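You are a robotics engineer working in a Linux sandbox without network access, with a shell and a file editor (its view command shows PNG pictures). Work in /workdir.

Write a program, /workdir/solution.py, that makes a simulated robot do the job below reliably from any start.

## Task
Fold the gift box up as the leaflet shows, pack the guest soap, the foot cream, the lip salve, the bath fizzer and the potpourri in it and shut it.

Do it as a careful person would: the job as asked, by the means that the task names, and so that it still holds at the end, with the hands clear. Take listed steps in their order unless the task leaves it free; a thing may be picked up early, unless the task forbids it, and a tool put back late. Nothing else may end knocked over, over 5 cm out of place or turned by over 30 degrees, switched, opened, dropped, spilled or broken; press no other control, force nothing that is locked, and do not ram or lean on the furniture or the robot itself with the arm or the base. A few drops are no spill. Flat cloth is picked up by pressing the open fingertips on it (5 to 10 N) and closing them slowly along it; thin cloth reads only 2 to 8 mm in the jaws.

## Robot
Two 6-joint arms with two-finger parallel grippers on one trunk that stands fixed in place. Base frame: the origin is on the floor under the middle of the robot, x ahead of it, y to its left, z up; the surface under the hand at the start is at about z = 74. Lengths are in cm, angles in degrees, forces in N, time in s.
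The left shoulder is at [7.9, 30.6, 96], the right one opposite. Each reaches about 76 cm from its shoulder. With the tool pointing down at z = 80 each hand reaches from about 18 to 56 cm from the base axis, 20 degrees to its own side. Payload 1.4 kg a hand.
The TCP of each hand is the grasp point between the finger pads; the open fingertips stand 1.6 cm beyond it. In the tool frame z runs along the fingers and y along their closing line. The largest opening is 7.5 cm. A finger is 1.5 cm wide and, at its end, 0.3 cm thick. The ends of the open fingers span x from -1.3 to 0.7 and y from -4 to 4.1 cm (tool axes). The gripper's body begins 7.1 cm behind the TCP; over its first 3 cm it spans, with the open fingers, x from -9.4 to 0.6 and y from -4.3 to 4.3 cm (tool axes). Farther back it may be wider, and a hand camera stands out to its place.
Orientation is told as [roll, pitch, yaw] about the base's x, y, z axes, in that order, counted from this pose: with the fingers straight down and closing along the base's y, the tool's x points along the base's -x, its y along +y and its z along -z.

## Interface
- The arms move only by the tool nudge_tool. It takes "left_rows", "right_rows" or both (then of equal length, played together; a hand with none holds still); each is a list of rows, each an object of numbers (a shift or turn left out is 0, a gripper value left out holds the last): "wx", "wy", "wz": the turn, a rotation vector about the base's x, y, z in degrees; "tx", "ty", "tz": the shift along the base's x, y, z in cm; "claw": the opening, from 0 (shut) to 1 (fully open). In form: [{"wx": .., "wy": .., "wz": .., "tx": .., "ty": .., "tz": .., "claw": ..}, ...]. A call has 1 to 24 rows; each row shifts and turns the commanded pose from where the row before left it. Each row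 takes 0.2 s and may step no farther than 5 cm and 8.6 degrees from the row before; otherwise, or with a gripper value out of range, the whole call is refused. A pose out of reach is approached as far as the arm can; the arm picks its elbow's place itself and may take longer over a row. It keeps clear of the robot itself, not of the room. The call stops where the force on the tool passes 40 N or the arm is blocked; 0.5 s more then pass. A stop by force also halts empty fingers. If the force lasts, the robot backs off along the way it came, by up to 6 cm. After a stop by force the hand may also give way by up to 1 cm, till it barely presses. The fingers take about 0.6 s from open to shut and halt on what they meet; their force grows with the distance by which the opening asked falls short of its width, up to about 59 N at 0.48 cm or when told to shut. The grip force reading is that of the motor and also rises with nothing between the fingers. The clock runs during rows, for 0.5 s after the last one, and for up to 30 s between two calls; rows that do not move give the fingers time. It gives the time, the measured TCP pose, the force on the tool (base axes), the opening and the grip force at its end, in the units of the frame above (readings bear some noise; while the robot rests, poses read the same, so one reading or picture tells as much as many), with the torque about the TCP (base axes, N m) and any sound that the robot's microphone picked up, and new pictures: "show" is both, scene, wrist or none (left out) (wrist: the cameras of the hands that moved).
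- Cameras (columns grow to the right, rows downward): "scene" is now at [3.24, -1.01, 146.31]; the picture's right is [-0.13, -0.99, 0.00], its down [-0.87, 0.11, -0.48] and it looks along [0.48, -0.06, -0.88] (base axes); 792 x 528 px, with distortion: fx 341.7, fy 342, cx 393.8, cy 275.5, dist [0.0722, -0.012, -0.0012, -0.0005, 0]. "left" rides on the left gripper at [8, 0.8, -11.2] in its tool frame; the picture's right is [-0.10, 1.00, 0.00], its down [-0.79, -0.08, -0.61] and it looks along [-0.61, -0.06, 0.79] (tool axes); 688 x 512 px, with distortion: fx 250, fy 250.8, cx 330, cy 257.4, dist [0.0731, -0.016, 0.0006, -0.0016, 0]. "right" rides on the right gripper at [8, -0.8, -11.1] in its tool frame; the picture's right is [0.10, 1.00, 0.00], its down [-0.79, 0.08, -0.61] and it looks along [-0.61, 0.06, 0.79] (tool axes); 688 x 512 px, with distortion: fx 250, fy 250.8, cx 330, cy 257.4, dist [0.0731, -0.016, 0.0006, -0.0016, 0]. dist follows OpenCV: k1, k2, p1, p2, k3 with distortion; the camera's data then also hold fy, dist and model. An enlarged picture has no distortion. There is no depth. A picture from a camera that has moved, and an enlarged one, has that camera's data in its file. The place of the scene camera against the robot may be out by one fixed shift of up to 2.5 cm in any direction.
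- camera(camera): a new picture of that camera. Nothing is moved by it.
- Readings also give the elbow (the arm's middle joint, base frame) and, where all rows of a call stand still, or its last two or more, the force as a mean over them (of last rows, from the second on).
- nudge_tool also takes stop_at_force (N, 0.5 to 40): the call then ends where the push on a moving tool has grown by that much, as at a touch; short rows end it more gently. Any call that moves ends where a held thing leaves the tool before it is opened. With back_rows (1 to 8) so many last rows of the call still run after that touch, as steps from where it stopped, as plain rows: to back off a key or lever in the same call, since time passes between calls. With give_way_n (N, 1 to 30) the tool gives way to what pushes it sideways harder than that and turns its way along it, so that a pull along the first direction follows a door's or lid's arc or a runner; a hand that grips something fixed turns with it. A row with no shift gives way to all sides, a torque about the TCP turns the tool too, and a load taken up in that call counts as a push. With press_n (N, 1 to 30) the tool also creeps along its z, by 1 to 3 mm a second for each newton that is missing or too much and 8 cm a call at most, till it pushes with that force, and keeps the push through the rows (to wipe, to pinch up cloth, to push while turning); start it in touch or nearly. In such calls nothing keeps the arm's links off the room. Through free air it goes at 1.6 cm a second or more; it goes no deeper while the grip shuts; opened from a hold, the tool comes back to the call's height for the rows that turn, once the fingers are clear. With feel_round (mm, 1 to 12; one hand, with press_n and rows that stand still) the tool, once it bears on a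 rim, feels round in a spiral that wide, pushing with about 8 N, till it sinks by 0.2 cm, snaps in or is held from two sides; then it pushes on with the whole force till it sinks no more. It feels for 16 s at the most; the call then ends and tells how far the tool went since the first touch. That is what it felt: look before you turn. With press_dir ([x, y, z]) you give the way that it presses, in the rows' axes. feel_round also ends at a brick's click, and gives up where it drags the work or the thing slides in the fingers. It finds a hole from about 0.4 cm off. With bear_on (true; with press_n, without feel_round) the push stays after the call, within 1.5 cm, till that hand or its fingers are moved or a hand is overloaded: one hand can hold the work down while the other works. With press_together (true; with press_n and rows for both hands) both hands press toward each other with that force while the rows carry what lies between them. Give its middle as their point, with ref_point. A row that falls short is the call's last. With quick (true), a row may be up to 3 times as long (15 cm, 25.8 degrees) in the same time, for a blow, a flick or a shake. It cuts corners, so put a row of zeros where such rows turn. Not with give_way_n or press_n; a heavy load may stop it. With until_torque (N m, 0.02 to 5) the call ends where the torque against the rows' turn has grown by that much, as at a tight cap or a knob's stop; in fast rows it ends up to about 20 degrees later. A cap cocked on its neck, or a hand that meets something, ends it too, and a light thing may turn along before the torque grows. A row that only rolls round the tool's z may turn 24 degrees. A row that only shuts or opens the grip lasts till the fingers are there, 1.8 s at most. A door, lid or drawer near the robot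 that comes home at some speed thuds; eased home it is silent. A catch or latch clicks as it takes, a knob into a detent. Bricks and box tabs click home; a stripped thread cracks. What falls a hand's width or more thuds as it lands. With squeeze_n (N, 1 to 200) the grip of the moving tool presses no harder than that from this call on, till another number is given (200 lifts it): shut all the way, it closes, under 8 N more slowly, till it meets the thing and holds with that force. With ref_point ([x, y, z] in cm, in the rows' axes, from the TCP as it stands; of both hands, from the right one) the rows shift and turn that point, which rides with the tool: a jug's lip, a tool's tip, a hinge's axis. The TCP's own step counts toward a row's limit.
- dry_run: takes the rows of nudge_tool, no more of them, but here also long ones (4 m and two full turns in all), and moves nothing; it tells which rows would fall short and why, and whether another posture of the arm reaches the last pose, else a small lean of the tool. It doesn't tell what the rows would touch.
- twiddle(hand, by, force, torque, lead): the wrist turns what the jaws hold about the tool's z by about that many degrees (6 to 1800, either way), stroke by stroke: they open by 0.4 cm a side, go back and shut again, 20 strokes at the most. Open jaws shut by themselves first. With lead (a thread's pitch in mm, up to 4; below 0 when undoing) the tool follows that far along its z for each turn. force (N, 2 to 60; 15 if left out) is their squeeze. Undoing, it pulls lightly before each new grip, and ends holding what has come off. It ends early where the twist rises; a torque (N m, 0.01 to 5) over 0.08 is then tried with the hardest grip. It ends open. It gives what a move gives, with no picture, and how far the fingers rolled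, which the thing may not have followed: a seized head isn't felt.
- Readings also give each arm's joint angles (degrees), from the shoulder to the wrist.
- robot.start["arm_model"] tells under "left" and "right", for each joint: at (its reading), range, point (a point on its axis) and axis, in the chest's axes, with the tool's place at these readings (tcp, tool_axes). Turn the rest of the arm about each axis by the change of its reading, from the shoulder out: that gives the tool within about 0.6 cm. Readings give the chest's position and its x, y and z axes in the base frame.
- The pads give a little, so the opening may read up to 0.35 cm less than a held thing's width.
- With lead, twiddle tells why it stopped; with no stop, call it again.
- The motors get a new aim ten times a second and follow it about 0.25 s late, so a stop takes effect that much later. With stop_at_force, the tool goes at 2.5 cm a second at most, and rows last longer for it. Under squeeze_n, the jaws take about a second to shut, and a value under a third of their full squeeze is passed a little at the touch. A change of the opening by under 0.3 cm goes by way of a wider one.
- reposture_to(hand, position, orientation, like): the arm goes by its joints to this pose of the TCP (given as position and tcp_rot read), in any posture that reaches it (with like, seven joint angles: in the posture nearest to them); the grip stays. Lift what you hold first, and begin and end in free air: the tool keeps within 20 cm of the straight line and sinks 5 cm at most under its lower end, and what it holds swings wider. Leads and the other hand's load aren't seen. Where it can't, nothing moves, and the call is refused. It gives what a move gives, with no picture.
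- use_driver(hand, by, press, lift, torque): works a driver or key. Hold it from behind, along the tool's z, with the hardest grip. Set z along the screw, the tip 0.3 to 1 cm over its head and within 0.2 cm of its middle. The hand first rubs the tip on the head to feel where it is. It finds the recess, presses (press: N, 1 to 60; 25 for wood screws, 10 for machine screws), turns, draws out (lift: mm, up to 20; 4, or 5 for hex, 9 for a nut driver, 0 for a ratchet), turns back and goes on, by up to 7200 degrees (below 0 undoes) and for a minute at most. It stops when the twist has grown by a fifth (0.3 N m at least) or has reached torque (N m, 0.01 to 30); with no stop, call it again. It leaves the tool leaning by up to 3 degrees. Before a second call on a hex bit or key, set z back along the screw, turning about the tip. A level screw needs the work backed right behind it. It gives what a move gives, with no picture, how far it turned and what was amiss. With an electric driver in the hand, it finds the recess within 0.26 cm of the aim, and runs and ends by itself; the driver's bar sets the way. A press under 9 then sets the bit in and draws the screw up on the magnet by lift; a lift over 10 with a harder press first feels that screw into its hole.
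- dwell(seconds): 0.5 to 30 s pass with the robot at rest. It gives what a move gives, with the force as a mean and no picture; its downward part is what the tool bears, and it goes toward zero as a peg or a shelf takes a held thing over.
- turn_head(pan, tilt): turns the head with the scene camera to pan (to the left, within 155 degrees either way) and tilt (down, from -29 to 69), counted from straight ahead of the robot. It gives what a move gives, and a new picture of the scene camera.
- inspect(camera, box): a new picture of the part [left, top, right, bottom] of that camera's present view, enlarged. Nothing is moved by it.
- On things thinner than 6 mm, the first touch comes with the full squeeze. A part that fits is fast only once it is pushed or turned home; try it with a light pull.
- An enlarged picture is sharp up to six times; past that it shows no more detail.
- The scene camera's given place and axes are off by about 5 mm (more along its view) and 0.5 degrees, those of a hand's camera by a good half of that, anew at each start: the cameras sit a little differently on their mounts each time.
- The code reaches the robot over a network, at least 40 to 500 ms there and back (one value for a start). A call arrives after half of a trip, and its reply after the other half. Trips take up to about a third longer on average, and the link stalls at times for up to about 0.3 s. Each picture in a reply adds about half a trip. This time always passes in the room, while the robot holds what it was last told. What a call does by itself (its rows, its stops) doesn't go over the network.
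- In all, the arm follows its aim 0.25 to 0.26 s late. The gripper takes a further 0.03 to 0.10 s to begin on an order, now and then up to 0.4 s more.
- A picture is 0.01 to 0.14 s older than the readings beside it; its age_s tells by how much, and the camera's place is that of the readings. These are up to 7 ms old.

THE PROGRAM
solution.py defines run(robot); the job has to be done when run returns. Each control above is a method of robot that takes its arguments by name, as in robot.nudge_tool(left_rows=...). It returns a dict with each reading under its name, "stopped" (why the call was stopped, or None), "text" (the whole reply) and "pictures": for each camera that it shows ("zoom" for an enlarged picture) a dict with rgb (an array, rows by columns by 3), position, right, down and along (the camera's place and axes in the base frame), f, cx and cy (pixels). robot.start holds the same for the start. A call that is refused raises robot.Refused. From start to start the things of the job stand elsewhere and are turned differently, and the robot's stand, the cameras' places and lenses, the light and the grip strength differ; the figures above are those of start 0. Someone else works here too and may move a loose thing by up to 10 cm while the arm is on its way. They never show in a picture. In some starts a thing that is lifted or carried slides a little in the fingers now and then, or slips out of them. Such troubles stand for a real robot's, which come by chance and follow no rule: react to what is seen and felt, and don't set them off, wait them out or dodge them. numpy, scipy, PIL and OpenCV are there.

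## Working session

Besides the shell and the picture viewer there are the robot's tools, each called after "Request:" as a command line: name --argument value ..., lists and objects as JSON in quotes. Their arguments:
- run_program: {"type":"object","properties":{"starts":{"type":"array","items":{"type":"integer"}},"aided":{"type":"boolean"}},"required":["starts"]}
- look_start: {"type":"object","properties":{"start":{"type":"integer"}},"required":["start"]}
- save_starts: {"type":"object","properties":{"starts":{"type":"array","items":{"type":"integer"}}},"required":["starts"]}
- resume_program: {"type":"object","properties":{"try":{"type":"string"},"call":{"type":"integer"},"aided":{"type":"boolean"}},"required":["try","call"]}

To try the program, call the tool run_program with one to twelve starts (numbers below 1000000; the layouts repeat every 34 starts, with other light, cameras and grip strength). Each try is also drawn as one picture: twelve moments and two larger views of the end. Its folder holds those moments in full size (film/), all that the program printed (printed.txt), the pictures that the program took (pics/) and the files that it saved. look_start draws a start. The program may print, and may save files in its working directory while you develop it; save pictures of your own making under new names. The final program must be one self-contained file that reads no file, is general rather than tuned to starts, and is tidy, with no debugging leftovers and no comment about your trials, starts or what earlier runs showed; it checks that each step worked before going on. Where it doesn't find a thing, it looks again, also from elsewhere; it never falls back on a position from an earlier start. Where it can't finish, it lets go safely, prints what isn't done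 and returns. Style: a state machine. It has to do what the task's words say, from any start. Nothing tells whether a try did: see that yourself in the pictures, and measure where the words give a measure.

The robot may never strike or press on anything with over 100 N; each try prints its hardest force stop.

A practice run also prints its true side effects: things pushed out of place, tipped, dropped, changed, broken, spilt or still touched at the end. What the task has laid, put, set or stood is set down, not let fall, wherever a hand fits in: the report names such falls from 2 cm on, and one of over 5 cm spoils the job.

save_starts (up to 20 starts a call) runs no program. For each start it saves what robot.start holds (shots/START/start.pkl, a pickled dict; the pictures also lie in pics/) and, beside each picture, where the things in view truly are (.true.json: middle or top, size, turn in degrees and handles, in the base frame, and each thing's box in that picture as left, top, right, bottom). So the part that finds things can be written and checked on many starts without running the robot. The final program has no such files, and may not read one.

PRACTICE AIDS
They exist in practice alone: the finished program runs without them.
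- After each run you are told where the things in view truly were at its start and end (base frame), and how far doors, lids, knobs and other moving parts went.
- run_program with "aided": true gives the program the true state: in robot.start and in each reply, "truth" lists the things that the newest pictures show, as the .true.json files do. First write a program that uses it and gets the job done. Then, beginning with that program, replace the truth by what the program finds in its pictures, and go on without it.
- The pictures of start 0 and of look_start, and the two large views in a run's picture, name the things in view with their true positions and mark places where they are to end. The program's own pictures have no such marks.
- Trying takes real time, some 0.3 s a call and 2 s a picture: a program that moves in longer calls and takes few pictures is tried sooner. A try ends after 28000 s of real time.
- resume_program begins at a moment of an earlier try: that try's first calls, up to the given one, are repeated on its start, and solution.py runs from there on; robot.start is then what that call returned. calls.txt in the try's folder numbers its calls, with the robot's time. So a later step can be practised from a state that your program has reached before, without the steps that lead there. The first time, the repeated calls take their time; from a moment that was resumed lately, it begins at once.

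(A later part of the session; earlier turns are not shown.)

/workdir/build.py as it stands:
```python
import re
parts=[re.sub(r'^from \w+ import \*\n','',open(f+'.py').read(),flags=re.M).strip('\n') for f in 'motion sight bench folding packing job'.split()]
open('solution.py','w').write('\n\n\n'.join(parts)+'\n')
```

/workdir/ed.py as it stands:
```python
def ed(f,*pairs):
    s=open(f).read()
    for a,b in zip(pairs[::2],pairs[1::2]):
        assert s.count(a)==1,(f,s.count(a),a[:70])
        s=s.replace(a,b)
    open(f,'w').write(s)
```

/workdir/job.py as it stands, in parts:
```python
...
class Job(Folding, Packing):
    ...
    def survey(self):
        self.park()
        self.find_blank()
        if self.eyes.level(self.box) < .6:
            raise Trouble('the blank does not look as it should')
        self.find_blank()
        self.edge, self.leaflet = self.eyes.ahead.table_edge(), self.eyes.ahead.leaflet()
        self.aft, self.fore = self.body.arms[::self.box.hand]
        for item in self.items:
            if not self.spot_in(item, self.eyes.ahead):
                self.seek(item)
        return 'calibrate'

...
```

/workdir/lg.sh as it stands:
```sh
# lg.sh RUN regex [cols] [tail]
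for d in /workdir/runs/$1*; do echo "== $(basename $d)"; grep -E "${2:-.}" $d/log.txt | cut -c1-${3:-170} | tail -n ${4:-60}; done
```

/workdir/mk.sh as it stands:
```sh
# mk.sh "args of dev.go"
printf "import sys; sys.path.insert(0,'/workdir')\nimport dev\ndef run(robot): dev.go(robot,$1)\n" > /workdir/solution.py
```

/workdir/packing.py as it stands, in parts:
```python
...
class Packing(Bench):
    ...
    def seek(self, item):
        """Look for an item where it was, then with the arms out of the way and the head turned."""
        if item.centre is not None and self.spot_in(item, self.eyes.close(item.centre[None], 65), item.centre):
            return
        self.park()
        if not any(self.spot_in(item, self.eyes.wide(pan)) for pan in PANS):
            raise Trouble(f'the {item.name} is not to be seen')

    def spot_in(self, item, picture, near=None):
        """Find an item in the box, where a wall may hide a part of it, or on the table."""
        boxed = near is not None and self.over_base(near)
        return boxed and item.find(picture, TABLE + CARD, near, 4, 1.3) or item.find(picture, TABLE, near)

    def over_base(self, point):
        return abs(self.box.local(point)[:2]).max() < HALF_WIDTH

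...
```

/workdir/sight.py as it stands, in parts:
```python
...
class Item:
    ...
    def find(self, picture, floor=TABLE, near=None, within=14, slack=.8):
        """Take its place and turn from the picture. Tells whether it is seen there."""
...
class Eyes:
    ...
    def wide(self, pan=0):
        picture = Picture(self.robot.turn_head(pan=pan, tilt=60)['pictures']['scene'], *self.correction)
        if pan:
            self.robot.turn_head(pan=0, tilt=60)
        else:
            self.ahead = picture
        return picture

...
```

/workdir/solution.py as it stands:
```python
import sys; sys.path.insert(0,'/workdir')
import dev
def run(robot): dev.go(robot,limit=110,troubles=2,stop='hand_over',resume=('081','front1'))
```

```bash
cd /workdir && sh lg.sh 087 'roll|pinch|PRINT|check|MEAS' 170 10; cp /tmp/folding.keep folding.py; sh mk.sh "limit=110,troubles=2,stop='hand_over',resume=('081','front1')"
```

```text
== 087_start56
[264] pinch_front:168 r[-0.2 -8.8 2.2] e[-0.2 0. 0.2] F[-4 -4 1] w1.18 top=71 in=104
MEAS fw:42/51? top:55/54 in:62/60
[272] roll_front:154 r[-0. -17.8 10.9] e[-0. -0.2 0.1] F[0 -1 2] w7.17
[273] roll_front:155 r[0.1 -7.4 5.7] e[0.1 0.8 0.5] F[-5 -5 3] w4.60 Ffe=93 fw=88 top=51 in=56
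[274] roll_front:156 r[-0.1 -8.2 1.6] e[-0.1 0.2 -0.6] F[-3 -3 2] w2.40 Ffe=90 top=73 in=87
[275] pinch_front:165 r[0.1 -9. 1.6] e[0.1 -0.1 -0.4] F[2 3 0] w0.85 fw=90 top=70 in=110
[276] pinch_front:173 r[0.1 -8.9 1.5] e[0.1 -0. 0.5] F[1 1 5] w0.90 top=72 in=108
[277] pinch_front:173 r[0.2 -8.8 1.5] e[0.2 0. 0.5] F[0 2 2] w1.00
[278] pinch_front:173 r[0. -8.8 1.4] e[0. 0.1 0.4] F[0 -3 2] w0.95 top=79 in=101 !!['click, click']
MEAS fw:90/90? top:80/79? in:100/100?
```

Request:
resume_program --try "081_start56" --call 252 --aided true

```text
start 56: the program ran to its end; ended at 627 s after 22 calls; force stops 0; side effects: none; picture: runs/088_start56/film.png
truly, at the start (base frame, cm): gift box middle [38.9, -10.4, 74.1], turned 18.0 degrees; guest soap middle [63.4, -33.8, 75.0], turned 46.0 degrees; gift box inside top [38.9, -10.3, 74.3], turned 18.0 degrees; foot cream middle [52.6, -37.8, 75.0], turned -88.0 degrees; lip salve middle [57.3, -6.3, 74.8], turned -76.0 degrees; bath fizzer middle [57.8, 35.4, 75.0], turned -8.0 degrees; potpourri middle [42.7, 45.7, 75.0], turned 49.0 degrees; gift box left front ear middle [31.8, -25.0, 74.1], turned to -0.0 degrees (shut 90.0, open 0.0); gift box front wall middle [42.5, -21.6, 74.1], turned to -0.0 degrees (shut 90.0, open 0.0); gift box left side middle [28.2, -13.9, 74.1], turned to 0.0 degrees (shut 90.0, open 0.0); gift box wall top middle [43.4, -24.3, 74.1], turned to -0.0 degrees (shut 90.0, open 0.0); gift box inner wall middle [44.2, -27.1, 74.1], turned to -0.0 degrees (shut 90.0, open 0.0); gift box right front ear middle [53.2, -18.2, 74.1], turned to -0.0 degrees (shut 90.0, open 0.0); gift box right side middle [49.6, -7.0, 74.1], turned to 0.0 degrees (shut 90.0, open 0.0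); gift box left back ear middle [24.7, -2.7, 74.1], turned to 0.0 degrees (shut 90.0, open 0.0); gift box back wall middle [35.3, 0.7, 74.1], turned to -0.0 degrees (shut 90.0, open 0.0)
truly, at the end (base frame, cm): gift box middle [35.5, 1.5, 74.1], turned 0.0 degrees; guest soap middle [63.4, -33.8, 75.0], turned 46.0 degrees; gift box inside top [35.5, 1.7, 74.3], turned 0.0 degrees; lip salve middle [43.7, -35.4, 74.8], turned -121.0 degrees; bath fizzer middle [58.0, 48.6, 75.0], turned 23.0 degrees; potpourri middle [43.4, 48.8, 75.0], turned 30.0 degrees; gift box wall top middle [35.5, -7.3, 79.3], turned to 86.4 degrees (shut 90.0, open 0.0); gift box inner wall middle [35.5, -6.9, 76.8], turned to 92.8 degrees (shut 90.0, open 0.0); gift box front wall middle [35.5, -7.6, 76.7], turned to 89.4 degrees (shut 90.0, open 0.0); gift box left front ear middle [29.7, -7.3, 76.8], turned to 89.6 degrees (shut 90.0, open 0.0); gift box right front ear middle [41.3, -7.3, 76.8], turned to 89.6 degrees (shut 90.0, open 0.0); gift box left side middle [26.8, 1.6, 76.7], turned to 89.0 degrees (shut 90.0, open 0.0); gift box right side middle [44.2, 1.5, 76.7], turned to 89.0 degrees (shut 90.0, open 0.0); gift box left back ear middle [29.7, 10.4, 76.7], turned to 90.1 degrees (shut 90.0, open 0.0); gift box right back ear middle [41.4, 10.2, 76.7], turned to 92.0 degrees (shut 90.0, open 0.0); gift box back wall middle [35.6, 13.3, 74.2], turned to 0.0 degrees (shut 90.0, open 0.0)
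truly, parts that move: gift box left front ear turns from 90 (shut) to 0 (open) degrees: -0 at the start, -0 to 90 on the way, 89.6 at the end; gift box front wall turns from 90 (shut) to 0 (open) degrees: -0 at the start, -0 to 90.5 on the way, 89.4 at the end; gift box left side turns from 90 (shut) to 0 (open) degrees: 0 at the start, 0 to 90.1 on the way, 89 at the end; gift box wall top turns from 90 (shut) to 0 (open) degrees: -0 at the start, -0 to 97.3 on the way, 86.4 at the end; gift box inner wall turns from 90 (shut) to 0 (open) degrees: -0 at the start, -0 to 107.2 on the way, 92.8 at the end; gift box right front ear turns from 90 (shut) to 0 (open) degrees: -0 at the start, -0 to 92.6 on the way, 89.6 at the end; gift box right side turns from 90 (shut) to 0 (open) degrees: 0 at the start, 0 to 89 on the way, 89 at the end; gift box left back ear turns from 90 (shut) to 0 (open) degrees: 0 at the start, 0 to 90.2 on the way, 90.1 at the end
```

```bash
cd /workdir && sh lg.sh 088 'roll|pinch|PRINT|check|MEAS|seat|release' 170 14
```

```text
== 088_start56
MEAS fw:42/50? top:55/52 in:17/4
[258] roll_front:154 r[-0. -16.8 11.5] e[-0. -0.2 0.] F[0 -1 2] w5.00
[259] roll_front:155 r[-0.1 -8.2 5.2] e[-0.1 0. 0.] F[-3 -3 3] w4.60 Ffe=93 fw=86 top=68 in=6
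[260] roll_front:156 r[-0.1 -8.2 1.9] e[-0.1 0.1 -0.3] F[-3 -4 4] w2.30 Ns=90 Ffe=90 fw=89 top=97 in=61
[261] pinch_front:165 r[-0. -8.9 2.] e[-0. -0.1 -0.] F[2 2 3] w0.85 Ns=88 top=73 in=107
[262] pinch_front:173 r[-0.1 -8.9 1.9] e[-0.1 -0. 0.9] F[-3 -3 7] w0.90 top=75 in=105
[263] pinch_front:173 r[0.1 -8.8 1.9] e[0.1 0. 0.9] F[0 3 4] w1.02
[264] pinch_front:173 r[-0.1 -8.9 1.8] e[-0.1 -0. 0.8] F[-3 -4 4] w0.95 fw=90 top=80 in=100 !!['click, click']
[265] release:126 r[-0.1 -8.1 10.8] e[-0.1 -0.2 -0.1] F[1 0 -2] w3.95 Fs=89
MEAS fw:90/90? top:80/80? in:100/99?
MEAS fw:90/90? top:80/80? in:100/99?
[271] seat_front:178 r[-0. -8.5 10.2] e[-0. 0.2 0.2] F[0 0 0] w7.45
[272] seat_front:179 r[-0.3 -8.6 6.1] e[-0.3 0.1 0.] F[-3 -3 2] w7.45
[273] seat_front:180 r[-0.4 -8.5 5.] e[-0.4 0.2 -0.2] F[-1 -1 23] w7.45 top=86 in=93
```

```bash
cd /workdir; ls pics | head -30; ls runs | head -4; ls runs/001*/pics | head -20
```

```text
m.png
m0.png
m1.png
rect.png
001_start0
003_start0
004_start1
005_start9
000_left.json
000_left.png
000_right.json
000_right.png
000_scene.json
000_scene.png
001_zoom.json
001_zoom.png
002_zoom.json
002_zoom.png
003_zoom.json
003_zoom.png
004_zoom.json
004_zoom.png
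005_zoom.json
005_zoom.png
006_zoom.json
006_zoom.png
007_zoom.json
007_zoom.png
```

View /workdir/runs/001_start0/pics/001_zoom.png

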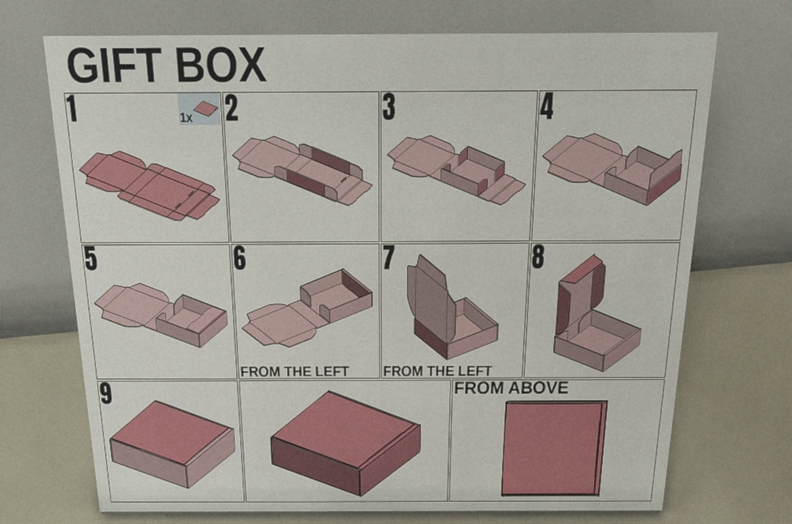

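```bash
cd /workdir && python3 - <<'E'
from ed import ed
ed('packing.py','''        """Look for an item where it was, then with the arms out of the way and the head turned."""''','''        """Look for an item where it was, then all round with the arms out of the way, and at last for a part of it."""''',
'''        if not any(self.spot_in(item, self.eyes.wide(pan)) for pan in PANS):''','''        if not any(item.find(self.eyes.wide(pan), slack=slack) for slack in (.8, 1.6) for pan in PANS):''',
'''    def spot_in(self, item, picture, near=None):''','''    def spot_in(self, item, picture, near):''','''        boxed = near is not None and self.over_base(near)
        return boxed and item.find''','''        return self.over_base(near) and item.find''')
ed('job.py','if not self.spot_in(item, self.eyes.ahead):','if not item.find(self.eyes.ahead):')
E
python3 build.py; python3 -m pyflakes solution.py 2>&1 | head; timeout 300 python3 mock.py s 3 2>&1 | tail -3 | cut -c1-100; cp solution.py old/sol_1040.py; awk 'length>132' solution.py | wc -l
```

```text
python3.13: No module named pyflakes
3 done t=940 {'hold_for_lid:298 deg': 7, 'turn_flap:259 deg': 5} near_s.catchr:54=5.6body-cam far_si
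6
```

Request:
run_program --starts '[30,31,32,33,68,75,76,78,80,82,84,86]'

```text
start 30: the program ran to its end; ended at 1200 s after 483 calls; force stops 0; side effects: none; picture: runs/089_start30/film.png
truly, at the start (base frame, cm): gift box middle [47.4, -14.6, 74.1], turned 4.0 degrees; guest soap middle [40.2, -41.1, 75.0], turned 32.0 degrees; gift box inside top [47.4, -14.5, 74.3], turned 4.0 degrees; foot cream middle [50.5, -48.3, 75.0], turned 63.0 degrees; lip salve middle [60.5, -43.5, 74.8], turned 123.0 degrees; bath fizzer middle [65.1, 11.1, 75.0], turned 79.0 degrees; potpourri middle [47.3, 31.6, 75.0], turned 149.0 degrees; gift box lid flap middle [45.0, 18.9, 74.1], turned to 0.0 degrees (shut 90.0, open 0.0); gift box left lid wing middle [35.6, 7.8, 74.1], turned to 0.0 degrees (shut 90.0, open 0.0); gift box left front ear middle [37.1, -27.2, 74.1], turned to -0.0 degrees (shut 90.0, open 0.0); gift box lid middle [45.8, 8.2, 74.1], turned to 0.0 degrees (shut 90.0, open 0.0); gift box inner wall middle [48.7, -32.1, 74.1], turned to 0.0 degrees (shut 90.0, open 0.0); gift box wall top middle [48.5, -29.2, 74.1], turned to -0.0 degrees (shut 90.0, open 0.0); gift box right lid wing middle [55.9, 9.3, 74.1], turned to 0.0 degrees (shut 90.0, open 0.0); gift box front wall middle [48.3, -26.3, 74.1], turned to -0.0 degrees (shut 90.0, open 0.0)
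truly, at the end (base frame, cm): gift box middle [37.7, -1.3, 74.1], turned 0.0 degrees; bath fizzer middle [33.6, 3.0, 75.3], turned 64.0 degrees; gift box left front ear middle [31.9, -10.1, 76.7], turned to 89.6 degrees (shut 90.0, open 0.0); gift box wall top middle [37.6, -10.2, 79.3], turned to 87.2 degrees (shut 90.0, open 0.0)
truly, parts that move: gift box lid flap turns from 90 (shut) to 0 (open) degrees: 0 at the start, -21.7 to 109.9 on the way, 85.2 at the end; gift box left lid wing turns from 90 (shut) to 0 (open) degrees: 0 at the start, 0 to 152.3 on the way, 88.2 at the end; gift box left front ear turns from 90 (shut) to 0 (open) degrees: -0 at the start, -28.1 to 154.3 on the way, 89.6 at the end; gift box lid turns from 90 (shut) to 0 (open) degrees: 0 at the start, -2.1 to 94.6 on the way, 94.5 at the end; gift box inner wall turns from 90 (shut) to 0 (open) degrees: 0 at the start, 0 to 107.8 on the way, 92 at the end; gift box wall top turns from 90 (shut) to 0 (open) degrees: -0 at the start, -0 to 97.3 on the way, 87.2 at the end; gift box right lid wing turns from 90 (shut) to 0 (open) degrees: 0 at the start, -0.5 to 150.7 on the way, 88.4 at the end; gift box front wall turns from 90 (shut) to 0 (open) degrees: -0 at the start, -0.5 to 90.5 on the way, 89.4 at the end

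start 31: the program ran to its end; ended at 1262 s after 610 calls; force stops 0; side effects: none; picture: runs/089_start31/film.png
truly, at the start (base frame, cm): gift box middle [50.0, -0.3, 74.1], turned 18.0 degrees; guest soap middle [56.5, -26.3, 75.0], turned 64.0 degrees; gift box inside top [49.9, -0.2, 74.3], turned 18.0 degrees; foot cream middle [65.5, -36.4, 75.0], turned 100.0 degrees; lip salve middle [70.8, 5.1, 74.8], turned -113.0 degrees; bath fizzer middle [57.8, 34.3, 75.0], turned -47.0 degrees; potpourri middle [56.1, 44.8, 75.0], turned -124.0 degrees; gift box left front ear middle [42.9, -14.9, 74.1], turned to -0.0 degrees (shut 90.0, open 0.0); gift box left side middle [39.3, -3.7, 74.1], turned to 0.0 degrees (shut 90.0, open 0.0); gift box lid flap middle [39.7, 31.8, 74.1], turned to 0.0 degrees (shut 90.0, open 0.0); gift box left back ear middle [35.8, 7.4, 74.1], turned to 0.0 degrees (shut 90.0, open 0.0); gift box front wall middle [53.5, -11.5, 74.1], turned to -0.0 degrees (shut 90.0, open 0.0); gift box wall top middle [54.4, -14.2, 74.1], turned to -0.0 degrees (shut 90.0, open 0.0); gift box inner wall middle [55.3, -16.9, 74.1], turned to -0.0 degrees (shut 90.0, open 0.0); gift box left lid wing middle [33.2, 18.7, 74.1], turned to 0.0 degrees (shut 90.0, open 0.0); gift box back wall middle [46.4, 10.9, 74.1], turned to -0.0 degrees (shut 90.0, open 0.0)
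truly, at the end (base frame, cm): gift box middle [42.5, -2.1, 74.1], turned -3.0 degrees; bath fizzer middle [38.0, 2.5, 75.3], turned -106.0 degrees; gift box left front ear middle [36.3, -10.6, 76.7], turned to 89.6 degrees (shut 90.0, open 0.0)
truly, parts that move: gift box left front ear turns from 90 (shut) to 0 (open) degrees: -0 at the start, -28.7 to 155.5 on the way, 89.6 at the end; gift box left side turns from 90 (shut) to 0 (open) degrees: 0 at the start, -0.3 to 147 on the way, 89.7 at the end; gift box lid flap turns from 90 (shut) to 0 (open) degrees: 0 at the start, -21.5 to 103.5 on the way, 85.2 at the end; gift box left back ear turns from 90 (shut) to 0 (open) degrees: 0 at the start, -28.6 to 155.5 on the way, 89.5 at the end; gift box front wall turns from 90 (shut) to 0 (open) degrees: -0 at the start, -1.3 to 90.6 on the way, 89.4 at the end; gift box wall top turns from 90 (shut) to 0 (open) degrees: -0 at the start, -0 to 97.6 on the way, 86.3 at the end; gift box inner wall turns from 90 (shut) to 0 (open) degrees: -0 at the start, -0 to 108.5 on the way, 92.9 at the end; gift box left lid wing turns from 90 (shut) to 0 (open) degrees: 0 at the start, 0 to 152.3 on the way, 88 at the end
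pack: stopped in row 3 (right hand): the held thing left the tool; the commanded pose is now the measured one

start 32: the program ran to its end; ended at 1472 s after 860 calls; force stops 0; side effects: none; picture: runs/089_start32/film.png
truly, at the start (base frame, cm): gift box middle [33.4, -11.0, 74.1], turned 0.0 degrees; guest soap middle [22.9, -38.4, 75.0], turned 110.0 degrees; gift box inside top [33.4, -10.9, 74.3], turned 0.0 degrees; foot cream middle [39.2, -54.0, 75.0], turned -140.0 degrees; lip salve middle [43.7, -39.7, 74.8], turned 10.0 degrees; bath fizzer middle [32.2, 36.7, 75.0], turned 41.0 degrees; potpourri middle [57.0, 28.7, 75.0], turned -3.0 degrees; gift box front wall middle [33.4, -22.8, 74.1], turned to -0.0 degrees (shut 90.0, open 0.0); gift box wall top middle [33.4, -25.6, 74.1], turned to -0.0 degrees (shut 90.0, open 0.0); gift box inner wall middle [33.4, -28.5, 74.1], turned to 0.0 degrees (shut 90.0, open 0.0); gift box left front ear middle [22.2, -22.8, 74.1], turned to -0.0 degrees (shut 90.0, open 0.0); gift box lid flap middle [33.3, 22.6, 74.1], turned to 0.0 degrees (shut 90.0, open 0.0); gift box right front ear middle [44.6, -22.8, 74.1], turned to -0.0 degrees (shut 90.0, open 0.0); gift box left side middle [22.2, -11.1, 74.1], turned to 0.0 degrees (shut 90.0, open 0.0); gift box right side middle [44.6, -11.0, 74.1], turned to 0.0 degrees (shut 90.0, open 0.0); gift box back wall middle [33.3, 0.7, 74.1], turned to -0.0 degrees (shut 90.0, open 0.0)
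truly, at the end (base frame, cm): gift box middle [38.2, 0.9, 74.1], turned -1.0 degrees; guest soap middle [22.9, -38.4, 75.0], turned 110.0 degrees; gift box inside top [38.2, 1.1, 74.3], turned -1.0 degrees; foot cream middle [39.2, -54.0, 75.0], turned -140.0 degrees; lip salve middle [37.5, 1.0, 75.1], turned 70.0 degrees; bath fizzer middle [34.0, 5.4, 75.3], turned -18.0 degrees; potpourri middle [42.4, 4.7, 75.3], turned -4.0 degrees; gift box lid flap middle [38.7, 18.9, 95.3], turned to 45.4 degrees (shut 90.0, open 0.0); gift box left lid wing middle [30.3, 15.5, 86.3], turned to 86.8 degrees (shut 90.0, open 0.0); gift box lid middle [38.6, 17.1, 85.3], turned to 36.0 degrees (shut 90.0, open 0.0); gift box right lid wing middle [46.8, 15.1, 86.3], turned to 87.9 degrees (shut 90.0, open 0.0); gift box left back ear middle [32.6, 10.0, 76.7], turned to 88.4 degrees (shut 90.0, open 0.0); gift box back wall middle [38.5, 12.2, 75.6], turned to 35.2 degrees (shut 90.0, open 0.0)
truly, parts that move: gift box front wall turns from 90 (shut) to 0 (open) degrees: -0 at the start, -0.3 to 90.6 on the way, 89.4 at the end; gift box wall top turns from 90 (shut) to 0 (open) degrees: -0 at the start, -0 to 97.6 on the way, 86.6 at the end; gift box inner wall turns from 90 (shut) to 0 (open) degrees: 0 at the start, 0 to 110.7 on the way, 92.6 at the end; gift box left front ear turns from 90 (shut) to 0 (open) degrees: -0 at the start, -29.5 to 154.2 on the way, 89.6 at the end; gift box lid flap turns from 90 (shut) to 0 (open) degrees: 0 at the start, -23.4 to 91.8 on the way, 45.4 at the end; gift box right front ear turns from 90 (shut) to 0 (open) degrees: -0 at the start, -11.9 to 159.6 on the way, 89.6 at the end; gift box left side turns from 90 (shut) to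 0 (open) degrees: 0 at the start, 0 to 147.2 on the way, 89.1 at the end; gift box right side turns from 90 (shut) to 0 (open) degrees: 0 at the start, 0 to 140.3 on the way, 89 at the end
clear: stopped in row 2 (left hand): the held thing left the tool; the commanded pose is now the measured one
pack: the fingers do not get down to the guest soap
pack: an arm falls short
pack: an arm falls short
pack: an arm falls short
pack: an arm falls short
pack: an arm falls short
pack: an arm falls short
pack: the fingers do not get down to the guest soap
pack: an arm falls short
pack: an arm falls short
pack: an arm falls short
pack: an arm falls short
pack: an arm falls short
pack: an arm falls short
pack: an arm falls short
pack: an arm falls short
pack: an arm falls short
pack: an arm falls short
pack: an arm falls short
pack: an arm falls short
pack: an arm falls short
Gave up in the step "pack". Not done: packing the guest soap, packing the foot cream, shutting the lid.

start 33: the program ran to its end; ended at 1124 s after 506 calls; force stops 0; side effects: none; picture: runs/089_start33/film.png
truly, at the start (base frame, cm): gift box middle [45.0, -16.8, 74.1], turned 19.0 degrees; guest soap middle [44.7, -52.5, 75.0], turned -36.0 degrees; gift box inside top [44.9, -16.6, 74.3], turned 19.0 degrees; foot cream middle [54.5, -47.3, 75.0], turned -122.0 degrees; lip salve middle [65.1, -32.0, 74.8], turned 19.0 degrees; bath fizzer middle [44.3, 23.9, 75.0], turned 24.0 degrees; potpourri middle [62.7, 27.7, 75.0], turned -78.0 degrees; gift box left side middle [34.4, -20.3, 74.1], turned to 0.0 degrees (shut 90.0, open 0.0); gift box left front ear middle [38.1, -31.5, 74.1], turned to -0.0 degrees (shut 90.0, open 0.0); gift box front wall middle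 [48.7, -27.9, 74.1], turned to -0.0 degrees (shut 90.0, open 0.0); gift box left back ear middle [30.7, -9.3, 74.1], turned to 0.0 degrees (shut 90.0, open 0.0); gift box wall top middle [49.6, -30.6, 74.1], turned to -0.0 degrees (shut 90.0, open 0.0); gift box inner wall middle [50.5, -33.3, 74.1], turned to -0.0 degrees (shut 90.0, open 0.0); gift box lid flap middle [34.3, 15.1, 74.1], turned to 0.0 degrees (shut 90.0, open 0.0); gift box back wall middle [41.3, -5.7, 74.1], turned to -0.0 degrees (shut 90.0, open 0.0); gift box right side middle [55.6, -13.2, 74.1], turned to 0.0 degrees (shut 90.0, open 0.0)
truly, at the end (base frame, cm): gift box middle [37.8, 0.6, 74.1], turned 0.0 degrees; foot cream middle [35.6, -4.4, 75.3], turned 180.0 degrees; lip salve middle [36.4, 0.2, 75.1], turned 49.0 degrees; bath fizzer middle [33.3, 4.8, 75.3], turned -21.0 degrees; potpourri middle [42.2, 4.9, 75.3], turned -179.0 degrees; gift box left back ear middle [32.0, 9.4, 76.7], turned to 89.5 degrees (shut 90.0, open 0.0); gift box left front ear middle [32.0, -8.3, 76.7], turned to 89.6 degrees (shut 90.0, open 0.0)
truly, parts that move: gift box left side turns from 90 (shut) to 0 (open) degrees: 0 at the start, -0.4 to 147.1 on the way, 89.7 at the end; gift box left front ear turns from 90 (shut) to 0 (open) degrees: -0 at the start, -29.1 to 154.2 on the way, 89.6 at the end; gift box front wall turns from 90 (shut) to 0 (open) degrees: -0 at the start, -0.2 to 90.6 on the way, 89.4 at the end; gift box left back ear turns from 90 (shut) to 0 (open) degrees: 0 at the start, -29.1 to 154.5 on the way, 89.5 at the end; gift box wall top turns from 90 (shut) to 0 (open) degrees: -0 at the start, -0 to 96.6 on the way, 87.1 at the end; gift box inner wall turns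 from 90 (shut) to 0 (open) degrees: -0 at the start, -0 to 108.8 on the way, 92.1 at the end; gift box lid flap turns from 90 (shut) to 0 (open) degrees: 0 at the start, -20.7 to 101.6 on the way, 85.2 at the end; gift box back wall turns from 90 (shut) to 0 (open) degrees: -0 at the start, -2.4 to 90.5 on the way, 87.6 at the end

start 68: the program ran to its end; ended at 1204 s after 529 calls; force stops 0; side effects: none; picture: runs/089_start68/film.png
truly, at the start (base frame, cm): gift box middle [42.8, -14.4, 74.1], turned -22.0 degrees; guest soap middle [36.8, -38.8, 75.0], turned -4.0 degrees; gift box inside top [42.8, -14.3, 74.3], turned -22.0 degrees; foot cream middle [54.9, -48.8, 75.0], turned -142.0 degrees; lip salve middle [57.5, -39.0, 74.8], turned -171.0 degrees; bath fizzer middle [49.0, 37.0, 75.0], turned 44.0 degrees; potpourri middle [28.2, 11.4, 75.0], turned 17.0 degrees; gift box left back ear middle [36.7, 0.6, 74.1], turned to 0.0 degrees (shut 90.0, open 0.0); gift box left side middle [32.4, -10.2, 74.1], turned to 0.0 degrees (shut 90.0, open 0.0); gift box left lid wing middle [42.0, 11.0, 74.1], turned to 0.0 degrees (shut 90.0, open 0.0); gift box back wall middle [47.1, -3.5, 74.1], turned to -0.0 degrees (shut 90.0, open 0.0); gift box left front ear middle [28.0, -21.1, 74.1], turned to -0.0 degrees (shut 90.0, open 0.0); gift box lid middle [51.3, 6.8, 74.1], turned to 0.0 degrees (shut 90.0, open 0.0); gift box front wall middle [38.4, -25.3, 74.1], turned to -0.0 degrees (shut 90.0, open 0.0); gift box lid flap middle [55.4, 16.8, 74.1], turned to 0.0 degrees (shut 90.0, open 0.0); gift box inner wall middle [36.2, -30.6, 74.1], turned to 0.0 degrees (shut 90.0, open 0.0)
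truly, at the end (base frame, cm): gift box middle [37.7, -1.0, 74.1], turned 0.0 degrees; guest soap middle [42.3, -3.6, 75.3], turned 88.0 degrees; foot cream middle [35.5, -6.2, 75.3], turned 180.0 degrees; bath fizzer middle [33.2, 3.6, 75.3], turned -61.0 degrees; potpourri middle [42.0, 3.3, 75.3], turned 0.0 degrees; gift box left front ear middle [32.0, -9.9, 76.7], turned to 89.6 degrees (shut 90.0, open 0.0); gift box wall top middle [37.7, -9.9, 79.3], turned to 87.8 degrees (shut 90.0, open 0.0); gift box front wall middle [37.7, -10.2, 76.7], turned to 89.4 degrees (shut 90.0, open 0.0)
truly, parts that move: gift box left back ear turns from 90 (shut) to 0 (open) degrees: 0 at the start, -51.4 to 154.9 on the way, 89.5 at the end; gift box left side turns from 90 (shut) to 0 (open) degrees: 0 at the start, 0 to 153 on the way, 89.7 at the end; gift box left lid wing turns from 90 (shut) to 0 (open) degrees: 0 at the start, 0 to 149.2 on the way, 88 at the end; gift box back wall turns from 90 (shut) to 0 (open) degrees: -0 at the start, -1.7 to 90.5 on the way, 87.6 at the end; gift box left front ear turns from 90 (shut) to 0 (open) degrees: -0 at the start, -51.5 to 154 on the way, 89.6 at the end; gift box lid turns from 90 (shut) to 0 (open) degrees: 0 at the start, -3.2 to 94.6 on the way, 94.5 at the end; gift box front wall turns from 90 (shut) to 0 (open) degrees: -0 at the start, -0.1 to 90.6 on the way, 89.4 at the end; gift box lid flap turns from 90 (shut) to 0 (open) degrees: 0 at the start, -21.7 to 106.4 on the way, 85.2 at the end
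clear: stopped in row 10 (left hand): the held thing left the tool; the commanded pose is now the measured one

start 75: the program ran to its end; ended at 1081 s after 519 calls; force stops 0; side effects: none; picture: runs/089_start75/film.png
truly, at the start (base frame, cm): gift box middle [36.7, 12.2, 74.1], turned -160.0 degrees; guest soap middle [29.0, -30.3, 75.0], turned 86.0 degrees; gift box inside top [36.8, 12.0, 74.3], turned -160.0 degrees; foot cream middle [38.1, -39.5, 75.0], turned 28.0 degrees; lip salve middle [60.8, -30.4, 74.8], turned 6.0 degrees; bath fizzer middle [37.7, 38.4, 75.0], turned 51.0 degrees; potpourri middle [51.9, 36.1, 75.0], turned -179.0 degrees; gift box front wall middle [32.7, 23.2, 74.1], turned to -0.0 degrees (shut 90.0, open 0.0); gift box wall top middle [31.8, 25.9, 74.1], turned to -0.0 degrees (shut 90.0, open 0.0); gift box inner wall middle [30.8, 28.6, 74.1], turned to 0.0 degrees (shut 90.0, open 0.0); gift box right front ear middle [22.2, 19.4, 74.1], turned to -0.0 degrees (shut 90.0, open 0.0); gift box left front ear middle [43.3, 27.0, 74.1], turned to -0.0 degrees (shut 90.0, open 0.0); gift box right side middle [26.2, 8.3, 74.1], turned to 0.0 degrees (shut 90.0, open 0.0); gift box left side middle [47.3, 16.0, 74.1], turned to 0.0 degrees (shut 90.0, open 0.0); gift box back wall middle [40.7, 1.1, 74.1], turned to -0.0 degrees (shut 90.0, open 0.0); gift box right back ear middle [30.2, -2.6, 74.1], turned to 0.0 degrees (shut 90.0, open 0.0)
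truly, at the end (base frame, cm): gift box middle [36.8, -0.9, 74.1], turned 180.0 degrees; guest soap middle [41.5, 1.7, 75.3], turned -90.0 degrees; gift box inside top [36.8, -1.1, 74.3], turned 180.0 degrees; foot cream middle [34.7, 4.2, 75.3], turned 180.0 degrees; lip salve middle [36.3, -0.9, 75.1], turned 82.0 degrees; bath fizzer middle [32.6, -5.5, 75.3], turned 21.0 degrees; potpourri middle [40.8, -5.6, 75.3], turned -180.0 degrees; gift box right back ear middle [31.0, -9.7, 76.7], turned to 89.5 degrees (shut 90.0, open 0.0); gift box right front ear middle [31.1, 8.0, 76.7], turned to 89.6 degrees (shut 90.0, open 0.0)
truly, parts that move: gift box front wall turns from 90 (shut) to 0 (open) degrees: -0 at the start, -0.1 to 90.6 on the way, 89.4 at the end; gift box wall top turns from 90 (shut) to 0 (open) degrees: -0 at the start, -0 to 96.2 on the way, 88.8 at the end; gift box inner wall turns from 90 (shut) to 0 (open) degrees: 0 at the start, 0 to 108.6 on the way, 90.4 at the end; gift box right front ear turns from 90 (shut) to 0 (open) degrees: -0 at the start, -53.1 to 154.9 on the way, 89.6 at the end; gift box left front ear turns from 90 (shut) to 0 (open) degrees: -0 at the start, -14.6 to 159.4 on the way, 89.6 at the end; gift box right side turns from 90 (shut) to 0 (open) degrees: 0 at the start, 0 to 153.5 on the way, 90 at the end; gift box left side turns from 90 (shut) to 0 (open) degrees: 0 at the start, 0 to 141.6 on the way, 89.2 at the end; gift box back wall turns from 90 (shut) to 0 (open) degrees: -0 at the start, -2.1 to 90.5 on the way, 87.6 at the end

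start 76: the program ran to its end; ended at 1231 s after 559 calls; force stops 0; side effects: none; picture: runs/089_start76/film.png
truly, at the start (base frame, cm): gift box middle [36.1, -15.5, 74.1], turned 2.0 degrees; guest soap middle [32.0, -46.9, 75.0], turned -132.0 degrees; gift box inside top [36.0, -15.3, 74.3], turned 2.0 degrees; foot cream middle [48.2, -41.7, 75.0], turned -42.0 degrees; lip salve middle [67.4, -35.0, 74.8], turned -157.0 degrees; bath fizzer middle [53.7, 27.3, 75.0], turned 59.0 degrees; potpourri middle [37.6, 29.6, 75.0], turned -145.0 degrees; gift box front wall middle [36.4, -27.2, 74.1], turned to -0.0 degrees (shut 90.0, open 0.0); gift box wall top middle [36.5, -30.1, 74.1], turned to -0.0 degrees (shut 90.0, open 0.0); gift box inner wall middle [36.5, -32.9, 74.1], turned to 0.0 degrees (shut 90.0, open 0.0); gift box left front ear middle [25.2, -27.5, 74.1], turned to -0.0 degrees (shut 90.0, open 0.0); gift box left side middle [24.8, -15.8, 74.1], turned to -0.0 degrees (shut 90.0, open 0.0); gift box right front ear middle [47.6, -26.9, 74.1], turned to -0.0 degrees (shut 90.0, open 0.0); gift box lid flap middle [35.1, 18.2, 74.1], turned to 0.0 degrees (shut 90.0, open 0.0); gift box right side middle [47.3, -15.2, 74.1], turned to 0.0 degrees (shut 90.0, open 0.0); gift box back wall middle [35.7, -3.8, 74.1], turned to -0.0 degrees (shut 90.0, open 0.0)
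truly, at the end (base frame, cm): gift box middle [36.9, 1.1, 74.1], turned 1.0 degrees; guest soap middle [41.2, -1.7, 75.3], turned -90.0 degrees; lip salve middle [36.4, 1.3, 75.1], turned -142.0 degrees; bath fizzer middle [32.7, 5.5, 75.3], turned -65.0 degrees; potpourri middle [41.0, 5.6, 75.3], turned 0.0 degrees; gift box left front ear middle [31.4, -7.9, 76.7], turned to 89.6 degrees (shut 90.0, open 0.0); gift box left back ear middle [31.0, 9.8, 76.7], turned to 89.5 degrees (shut 90.0, open 0.0)
truly, parts that move: gift box front wall turns from 90 (shut) to 0 (open) degrees: -0 at the start, -0.1 to 90.6 on the way, 89.4 at the end; gift box wall top turns from 90 (shut) to 0 (open) degrees: -0 at the start, -0 to 97.3 on the way, 87.2 at the end; gift box inner wall turns from 90 (shut) to 0 (open) degrees: 0 at the start, 0 to 107.6 on the way, 92 at the end; gift box left front ear turns from 90 (shut) to 0 (open) degrees: -0 at the start, -43.5 to 154.5 on the way, 89.6 at the end; gift box left side turns from 90 (shut) to 0 (open) degrees: -0 at the start, -0 to 150.8 on the way, 89.7 at the end; gift box right front ear turns from 90 (shut) to 0 (open) degrees: -0 at the start, -18.7 to 155.5 on the way, 89.6 at the end; gift box lid flap turns from 90 (shut) to 0 (open) degrees: 0 at the start, -20.8 to 107.2 on the way, 85.2 at the end; gift box right side turns from 90 (shut) to 0 (open) degrees: 0 at the start, 0 to 143 on the way, 89.1 at the end
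pack: the fingers do not get down to the lip salve

start 78: the program ran to its end; ended at 1177 s after 517 calls; force stops 0; side effects: none; picture: runs/089_start78/film.png
truly, at the start (base frame, cm): gift box middle [46.1, -20.2, 74.1], turned 5.0 degrees; guest soap middle [29.6, -52.1, 75.0], turned -151.0 degrees; gift box inside top [46.1, -20.0, 74.3], turned 5.0 degrees; foot cream middle [68.3, -36.6, 75.0], turned -134.0 degrees; lip salve middle [42.3, -50.5, 74.8], turned 36.0 degrees; bath fizzer middle [36.4, 32.7, 75.0], turned -43.0 degrees; potpourri middle [43.1, 22.7, 75.0], turned 120.0 degrees; gift box left front ear middle [35.9, -32.8, 74.1], turned to -0.0 degrees (shut 90.0, open 0.0); gift box inner wall middle [47.6, -37.6, 74.1], turned to 0.0 degrees (shut 90.0, open 0.0); gift box wall top middle [47.3, -34.7, 74.1], turned to -0.0 degrees (shut 90.0, open 0.0); gift box front wall middle [47.1, -31.8, 74.1], turned to -0.0 degrees (shut 90.0, open 0.0); gift box left side middle [34.9, -21.1, 74.1], turned to 0.0 degrees (shut 90.0, open 0.0); gift box right front ear middle [58.2, -30.9, 74.1], turned to -0.0 degrees (shut 90.0, open 0.0); gift box lid flap middle [43.2, 13.4, 74.1], turned to 0.0 degrees (shut 90.0, open 0.0); gift box right side middle [57.3, -19.2, 74.1], turned to 0.0 degrees (shut 90.0, open 0.0); gift box left back ear middle [33.9, -9.5, 74.1], turned to 0.0 degrees (shut 90.0, open 0.0)
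truly, at the end (base frame, cm): gift box middle [37.4, -0.5, 74.1], turned 0.0 degrees; foot cream middle [35.0, -5.7, 75.3], turned 180.0 degrees; bath fizzer middle [33.3, 4.1, 75.3], turned -163.0 degrees; potpourri middle [41.5, 3.6, 75.3], turned 178.0 degrees; gift box left front ear middle [31.7, -9.4, 76.7], turned to 89.6 degrees (shut 90.0, open 0.0); gift box wall top middle [37.4, -9.4, 79.3], turned to 87.1 degrees (shut 90.0, open 0.0)
truly, parts that move: gift box left front ear turns from 90 (shut) to 0 (open) degrees: -0 at the start, -32.2 to 155.1 on the way, 89.6 at the end; gift box inner wall turns from 90 (shut) to 0 (open) degrees: 0 at the start, 0 to 110 on the way, 92.4 at the end; gift box wall top turns from 90 (shut) to 0 (open) degrees: -0 at the start, -0 to 97.6 on the way, 87.1 at the end; gift box front wall turns from 90 (shut) to 0 (open) degrees: -0 at the start, -0.2 to 90.6 on the way, 89.5 at the end; gift box left side turns from 90 (shut) to 0 (open) degrees: 0 at the start, 0 to 147.8 on the way, 89.7 at the end; gift box right front ear turns from 90 (shut) to 0 (open) degrees: -0 at the start, -17.2 to 156.1 on the way, 89.6 at the end; gift box lid flap turns from 90 (shut) to 0 (open) degrees: 0 at the start, -19.3 to 103.1 on the way, 84.9 at the end; gift box right side turns from 90 (shut) to 0 (open) degrees: 0 at the start, 0 to 142.4 on the way, 89 at the end

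start 80: the program ran to its end; ended at 1175 s after 540 calls; force stops 0; side effects: none; picture: runs/089_start80/film.png
truly, at the start (base frame, cm): gift box middle [44.3, 6.7, 74.1], turned -29.0 degrees; guest soap middle [34.5, -16.0, 75.0], turned 134.0 degrees; gift box inside top [44.3, 6.9, 74.3], turned -29.0 degrees; foot cream middle [48.3, -30.0, 75.0], turned -98.0 degrees; lip salve middle [32.8, -24.0, 74.8], turned 43.0 degrees; bath fizzer middle [52.0, 46.9, 75.0], turned 92.0 degrees; potpourri middle [60.6, 53.0, 75.0], turned -43.0 degrees; gift box inner wall middle [35.8, -8.5, 74.1], turned to 0.0 degrees (shut 90.0, open 0.0); gift box wall top middle [37.1, -6.0, 74.1], turned to -0.0 degrees (shut 90.0, open 0.0); gift box front wall middle [38.6, -3.5, 74.1], turned to -0.0 degrees (shut 90.0, open 0.0); gift box left front ear middle [28.8, 1.9, 74.1], turned to -0.0 degrees (shut 90.0, open 0.0); gift box right front ear middle [48.3, -9.0, 74.1], turned to -0.0 degrees (shut 90.0, open 0.0); gift box left side middle [34.5, 12.2, 74.1], turned to 0.0 degrees (shut 90.0, open 0.0); gift box left back ear middle [40.1, 22.4, 74.1], turned to 0.0 degrees (shut 90.0, open 0.0); gift box right side middle [54.1, 1.3, 74.1], turned to 0.0 degrees (shut 90.0, open 0.0); gift box back wall middle [50.0, 17.0, 74.1], turned to -0.0 degrees (shut 90.0, open 0.0)
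truly, at the end (base frame, cm): gift box middle [39.9, -0.6, 74.1], turned 2.0 degrees; guest soap middle [44.3, -3.4, 75.3], turned -91.0 degrees; foot cream middle [37.8, -5.7, 75.3], turned -178.0 degrees; bath fizzer middle [35.2, 3.9, 75.3], turned -71.0 degrees; potpourri middle [43.6, 3.5, 75.3], turned -177.0 degrees; gift box left front ear middle [34.4, -9.6, 76.7], turned to 89.6 degrees (shut 90.0, open 0.0); gift box wall top middle [40.1, -9.4, 79.3], turned to 85.1 degrees (shut 90.0, open 0.0)
truly, parts that move: gift box inner wall turns from 90 (shut) to 0 (open) degrees: 0 at the start, 0 to 110.2 on the way, 94.1 at the end; gift box wall top turns from 90 (shut) to 0 (open) degrees: -0 at the start, -0 to 96.8 on the way, 85.1 at the end; gift box front wall turns from 90 (shut) to 0 (open) degrees: -0 at the start, -0.1 to 90.6 on the way, 89.5 at the end; gift box left front ear turns from 90 (shut) to 0 (open) degrees: -0 at the start, -33.8 to 155.2 on the way, 89.6 at the end; gift box right front ear turns from 90 (shut) to 0 (open) degrees: -0 at the start, -17.7 to 156.3 on the way, 89.6 at the end; gift box left side turns from 90 (shut) to 0 (open) degrees: 0 at the start, 0 to 148.2 on the way, 89.7 at the end; gift box left back ear turns from 90 (shut) to 0 (open) degrees: 0 at the start, -33.8 to 154.4 on the way, 89.5 at the end; gift box right side turns from 90 (shut) to 0 (open) degrees: 0 at the start, 0 to 142.6 on the way, 88.9 at the end

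start 82: the program ran to its end; ended at 1339 s after 537 calls; force stops 0; side effects: none; picture: runs/089_start82/film.png
truly, at the start (base frame, cm): gift box middle [46.8, -8.5, 74.1], turned 23.0 degrees; guest soap middle [65.0, -44.0, 75.0], turned 57.0 degrees; gift box inside top [46.7, -8.4, 74.3], turned 23.0 degrees; foot cream middle [49.7, -44.0, 75.0], turned 113.0 degrees; lip salve middle [68.0, -7.4, 74.8], turned 39.0 degrees; bath fizzer middle [46.3, 40.9, 75.0], turned 60.0 degrees; potpourri middle [65.7, 39.3, 75.0], turned 174.0 degrees; gift box left side middle [36.5, -12.9, 74.1], turned to 0.0 degrees (shut 90.0, open 0.0); gift box left back ear middle [31.9, -2.1, 74.1], turned to 0.0 degrees (shut 90.0, open 0.0); gift box left front ear middle [41.0, -23.7, 74.1], turned to -0.0 degrees (shut 90.0, open 0.0); gift box lid flap middle [33.7, 22.5, 74.1], turned to 0.0 degrees (shut 90.0, open 0.0); gift box back wall middle [42.2, 2.3, 74.1], turned to -0.0 degrees (shut 90.0, open 0.0); gift box front wall middle [51.4, -19.3, 74.1], turned to -0.0 degrees (shut 90.0, open 0.0); gift box wall top middle [52.5, -22.0, 74.1], turned to -0.0 degrees (shut 90.0, open 0.0); gift box left lid wing middle [28.4, 8.9, 74.1], turned to 0.0 degrees (shut 90.0, open 0.0); gift box inner wall middle [53.6, -24.6, 74.1], turned to -0.0 degrees (shut 90.0, open 0.0)
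truly, at the end (base frame, cm): gift box middle [38.5, 0.1, 74.1], turned -2.0 degrees; guest soap middle [42.7, -2.5, 75.3], turned 87.0 degrees; foot cream middle [35.5, -4.9, 75.3], turned 178.0 degrees; lip salve middle [38.1, 0.3, 75.1], turned 69.0 degrees; bath fizzer middle [34.3, 4.6, 75.3], turned -46.0 degrees; potpourri middle [42.7, 4.6, 75.3], turned 177.0 degrees; gift box left front ear middle [32.6, -8.5, 76.7], turned to 89.6 degrees (shut 90.0, open 0.0); gift box wall top middle [38.3, -8.7, 79.3], turned to 87.3 degrees (shut 90.0, open 0.0)
truly, parts that move: gift box left side turns from 90 (shut) to 0 (open) degrees: 0 at the start, -0.3 to 151.6 on the way, 89.7 at the end; gift box left back ear turns from 90 (shut) to 0 (open) degrees: 0 at the start, -46.5 to 154.4 on the way, 89.5 at the end; gift box left front ear turns from 90 (shut) to 0 (open) degrees: -0 at the start, -46.5 to 155 on the way, 89.6 at the end; gift box lid flap turns from 90 (shut) to 0 (open) degrees: 0 at the start, -21.7 to 103.3 on the way, 85.2 at the end; gift box back wall turns from 90 (shut) to 0 (open) degrees: -0 at the start, -2.3 to 90.5 on the way, 87.6 at the end; gift box front wall turns from 90 (shut) to 0 (open) degrees: -0 at the start, -0.2 to 90.6 on the way, 89.4 at the end; gift box wall top turns from 90 (shut) to 0 (open) degrees: -0 at the start, -0 to 96.9 on the way, 87.3 at the end; gift box left lid wing turns from 90 (shut) to 0 (open) degrees: 0 at the start, 0 to 156.4 on the way, 88.6 at the end

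start 84: the program ran to its end; ended at 1140 s after 486 calls; force stops 0; side effects: none; picture: runs/089_start84/film.png
truly, at the start (base frame, cm): gift box middle [45.0, 3.0, 74.1], turned 34.0 degrees; guest soap middle [62.0, -18.7, 75.0], turned 14.0 degrees; gift box inside top [44.9, 3.1, 74.3], turned 34.0 degrees; foot cream middle [61.2, -43.9, 75.0], turned -77.0 degrees; lip salve middle [61.1, -30.3, 74.8], turned 83.0 degrees; bath fizzer middle [41.6, 44.5, 75.0], turned -102.0 degrees; potpourri middle [62.4, 37.6, 75.0], turned 81.0 degrees; gift box lid flap middle [26.2, 30.9, 74.1], turned to 0.0 degrees (shut 90.0, open 0.0); gift box right lid wing middle [40.4, 28.0, 74.1], turned to 0.0 degrees (shut 90.0, open 0.0); gift box lid middle [32.2, 22.0, 74.1], turned to -0.0 degrees (shut 90.0, open 0.0); gift box right back ear middle [47.7, 18.9, 74.1], turned to 0.0 degrees (shut 90.0, open 0.0); gift box left lid wing middle [23.5, 16.6, 74.1], turned to 0.0 degrees (shut 90.0, open 0.0); gift box back wall middle [38.4, 12.7, 74.1], turned to -0.0 degrees (shut 90.0, open 0.0)
truly, at the end (base frame, cm): gift box middle [37.7, 0.3, 74.1], turned -1.0 degrees; guest soap middle [42.2, -2.4, 75.3], turned 87.0 degrees; lip salve middle [36.4, 0.2, 75.1], turned 128.0 degrees; bath fizzer middle [33.3, 5.2, 75.3], turned 167.0 degrees; potpourri middle [42.3, 5.0, 75.3], turned 0.0 degrees; gift box left front ear middle [31.9, -8.4, 76.7], turned to 89.6 degrees (shut 90.0, open 0.0); gift box wall top middle [37.6, -8.5, 79.3], turned to 87.2 degrees (shut 90.0, open 0.0)
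truly, parts that move: gift box lid flap turns from 90 (shut) to 0 (open) degrees: 0 at the start, -20.8 to 106.9 on the way, 85.2 at the end; gift box right lid wing turns from 90 (shut) to 0 (open) degrees: 0 at the start, 0 to 150 on the way, 88.4 at the end; gift box lid turns from 90 (shut) to 0 (open) degrees: -0 at the start, -2.5 to 94.6 on the way, 94.5 at the end; gift box right back ear turns from 90 (shut) to 0 (open) degrees: 0 at the start, -23.4 to 155.4 on the way, 89.5 at the end; gift box left lid wing turns from 90 (shut) to 0 (open) degrees: 0 at the start, 0 to 150.7 on the way, 88 at the end; gift box back wall turns from 90 (shut) to 0 (open) degrees: -0 at the start, -2.1 to 90.5 on the way, 87.6 at the end; gift box left back ear turns from 90 (shut) to 0 (open) degrees: 0 at the start, -34.2 to 154.6 on the way, 89.5 at the end; gift box left side turns from 90 (shut) to 0 (open) degrees: 0 at the start, 0 to 148.3 on the way, 89 at the end

start 86: the program ran to its end; ended at 1124 s after 491 calls; force stops 0; side effects: none; picture: runs/089_start86/film.png
truly, at the start (base frame, cm): gift box middle [39.6, -1.7, 74.1], turned -13.0 degrees; guest soap middle [46.5, -38.8, 75.0], turned -6.0 degrees; gift box inside top [39.6, -1.6, 74.3], turned -13.0 degrees; foot cream middle [33.3, -29.7, 75.0], turned 123.0 degrees; lip salve middle [33.1, -41.6, 74.8], turned -133.0 degrees; bath fizzer middle [33.3, 50.7, 75.0], turned -109.0 degrees; potpourri middle [27.2, 33.1, 75.0], turned -2.0 degrees; gift box left back ear middle [31.2, 12.1, 74.1], turned to 0.0 degrees (shut 90.0, open 0.0); gift box left side middle [28.6, 0.7, 74.1], turned to 0.0 degrees (shut 90.0, open 0.0); gift box back wall middle [42.1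, 9.7, 74.1], turned to -0.0 degrees (shut 90.0, open 0.0); gift box inner wall middle [35.7, -18.8, 74.1], turned to 0.0 degrees (shut 90.0, open 0.0); gift box left lid wing middle [34.7, 23.2, 74.1], turned to 0.0 degrees (shut 90.0, open 0.0); gift box wall top middle [36.3, -16.0, 74.1], turned to -0.0 degrees (shut 90.0, open 0.0); gift box front wall middle [37.0, -13.2, 74.1], turned to -0.0 degrees (shut 90.0, open 0.0); gift box lid middle [44.6, 20.6, 74.1], turned to 0.0 degrees (shut 90.0, open 0.0); gift box left front ear middle [26.0, -10.7, 74.1], turned to -0.0 degrees (shut 90.0, open 0.0)
truly, at the end (base frame, cm): gift box middle [37.9, -0.2, 74.1], turned -1.0 degrees; guest soap middle [42.4, -3.0, 75.3], turned 88.0 degrees; foot cream middle [35.6, -5.3, 75.3], turned 179.0 degrees; bath fizzer middle [33.3, 4.3, 75.3], turned 130.0 degrees; potpourri middle [42.1, 3.8, 75.3], turned -1.0 degrees; gift box left front ear middle [32.1, -9.0, 76.7], turned to 89.6 degrees (shut 90.0, open 0.0); gift box wall top middle [37.8, -9.0, 79.3], turned to 87.4 degrees (shut 90.0, open 0.0)
truly, parts that move: gift box left back ear turns from 90 (shut) to 0 (open) degrees: 0 at the start, -29.3 to 154.2 on the way, 89.5 at the end; gift box left side turns from 90 (shut) to 0 (open) degrees: 0 at the start, 0 to 147.2 on the way, 89.7 at the end; gift box back wall turns from 90 (shut) to 0 (open) degrees: -0 at the start, -1.5 to 90.5 on the way, 87.6 at the end; gift box inner wall turns from 90 (shut) to 0 (open) degrees: 0 at the start, 0 to 108.9 on the way, 91.8 at the end; gift box left lid wing turns from 90 (shut) to 0 (open) degrees: 0 at the start, 0 to 152.7 on the way, 88.2 at the end; gift box wall top turns from 90 (shut) to 0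 (open) degrees: -0 at the start, -0 to 96.6 on the way, 87.4 at the end; gift box front wall turns from 90 (shut) to 0 (open) degrees: -0 at the start, -0.1 to 90.6 on the way, 89.4 at the end; gift box lid turns from 90 (shut) to 0 (open) degrees: 0 at the start, -2.3 to 94.6 on the way, 94.5 at the end
```

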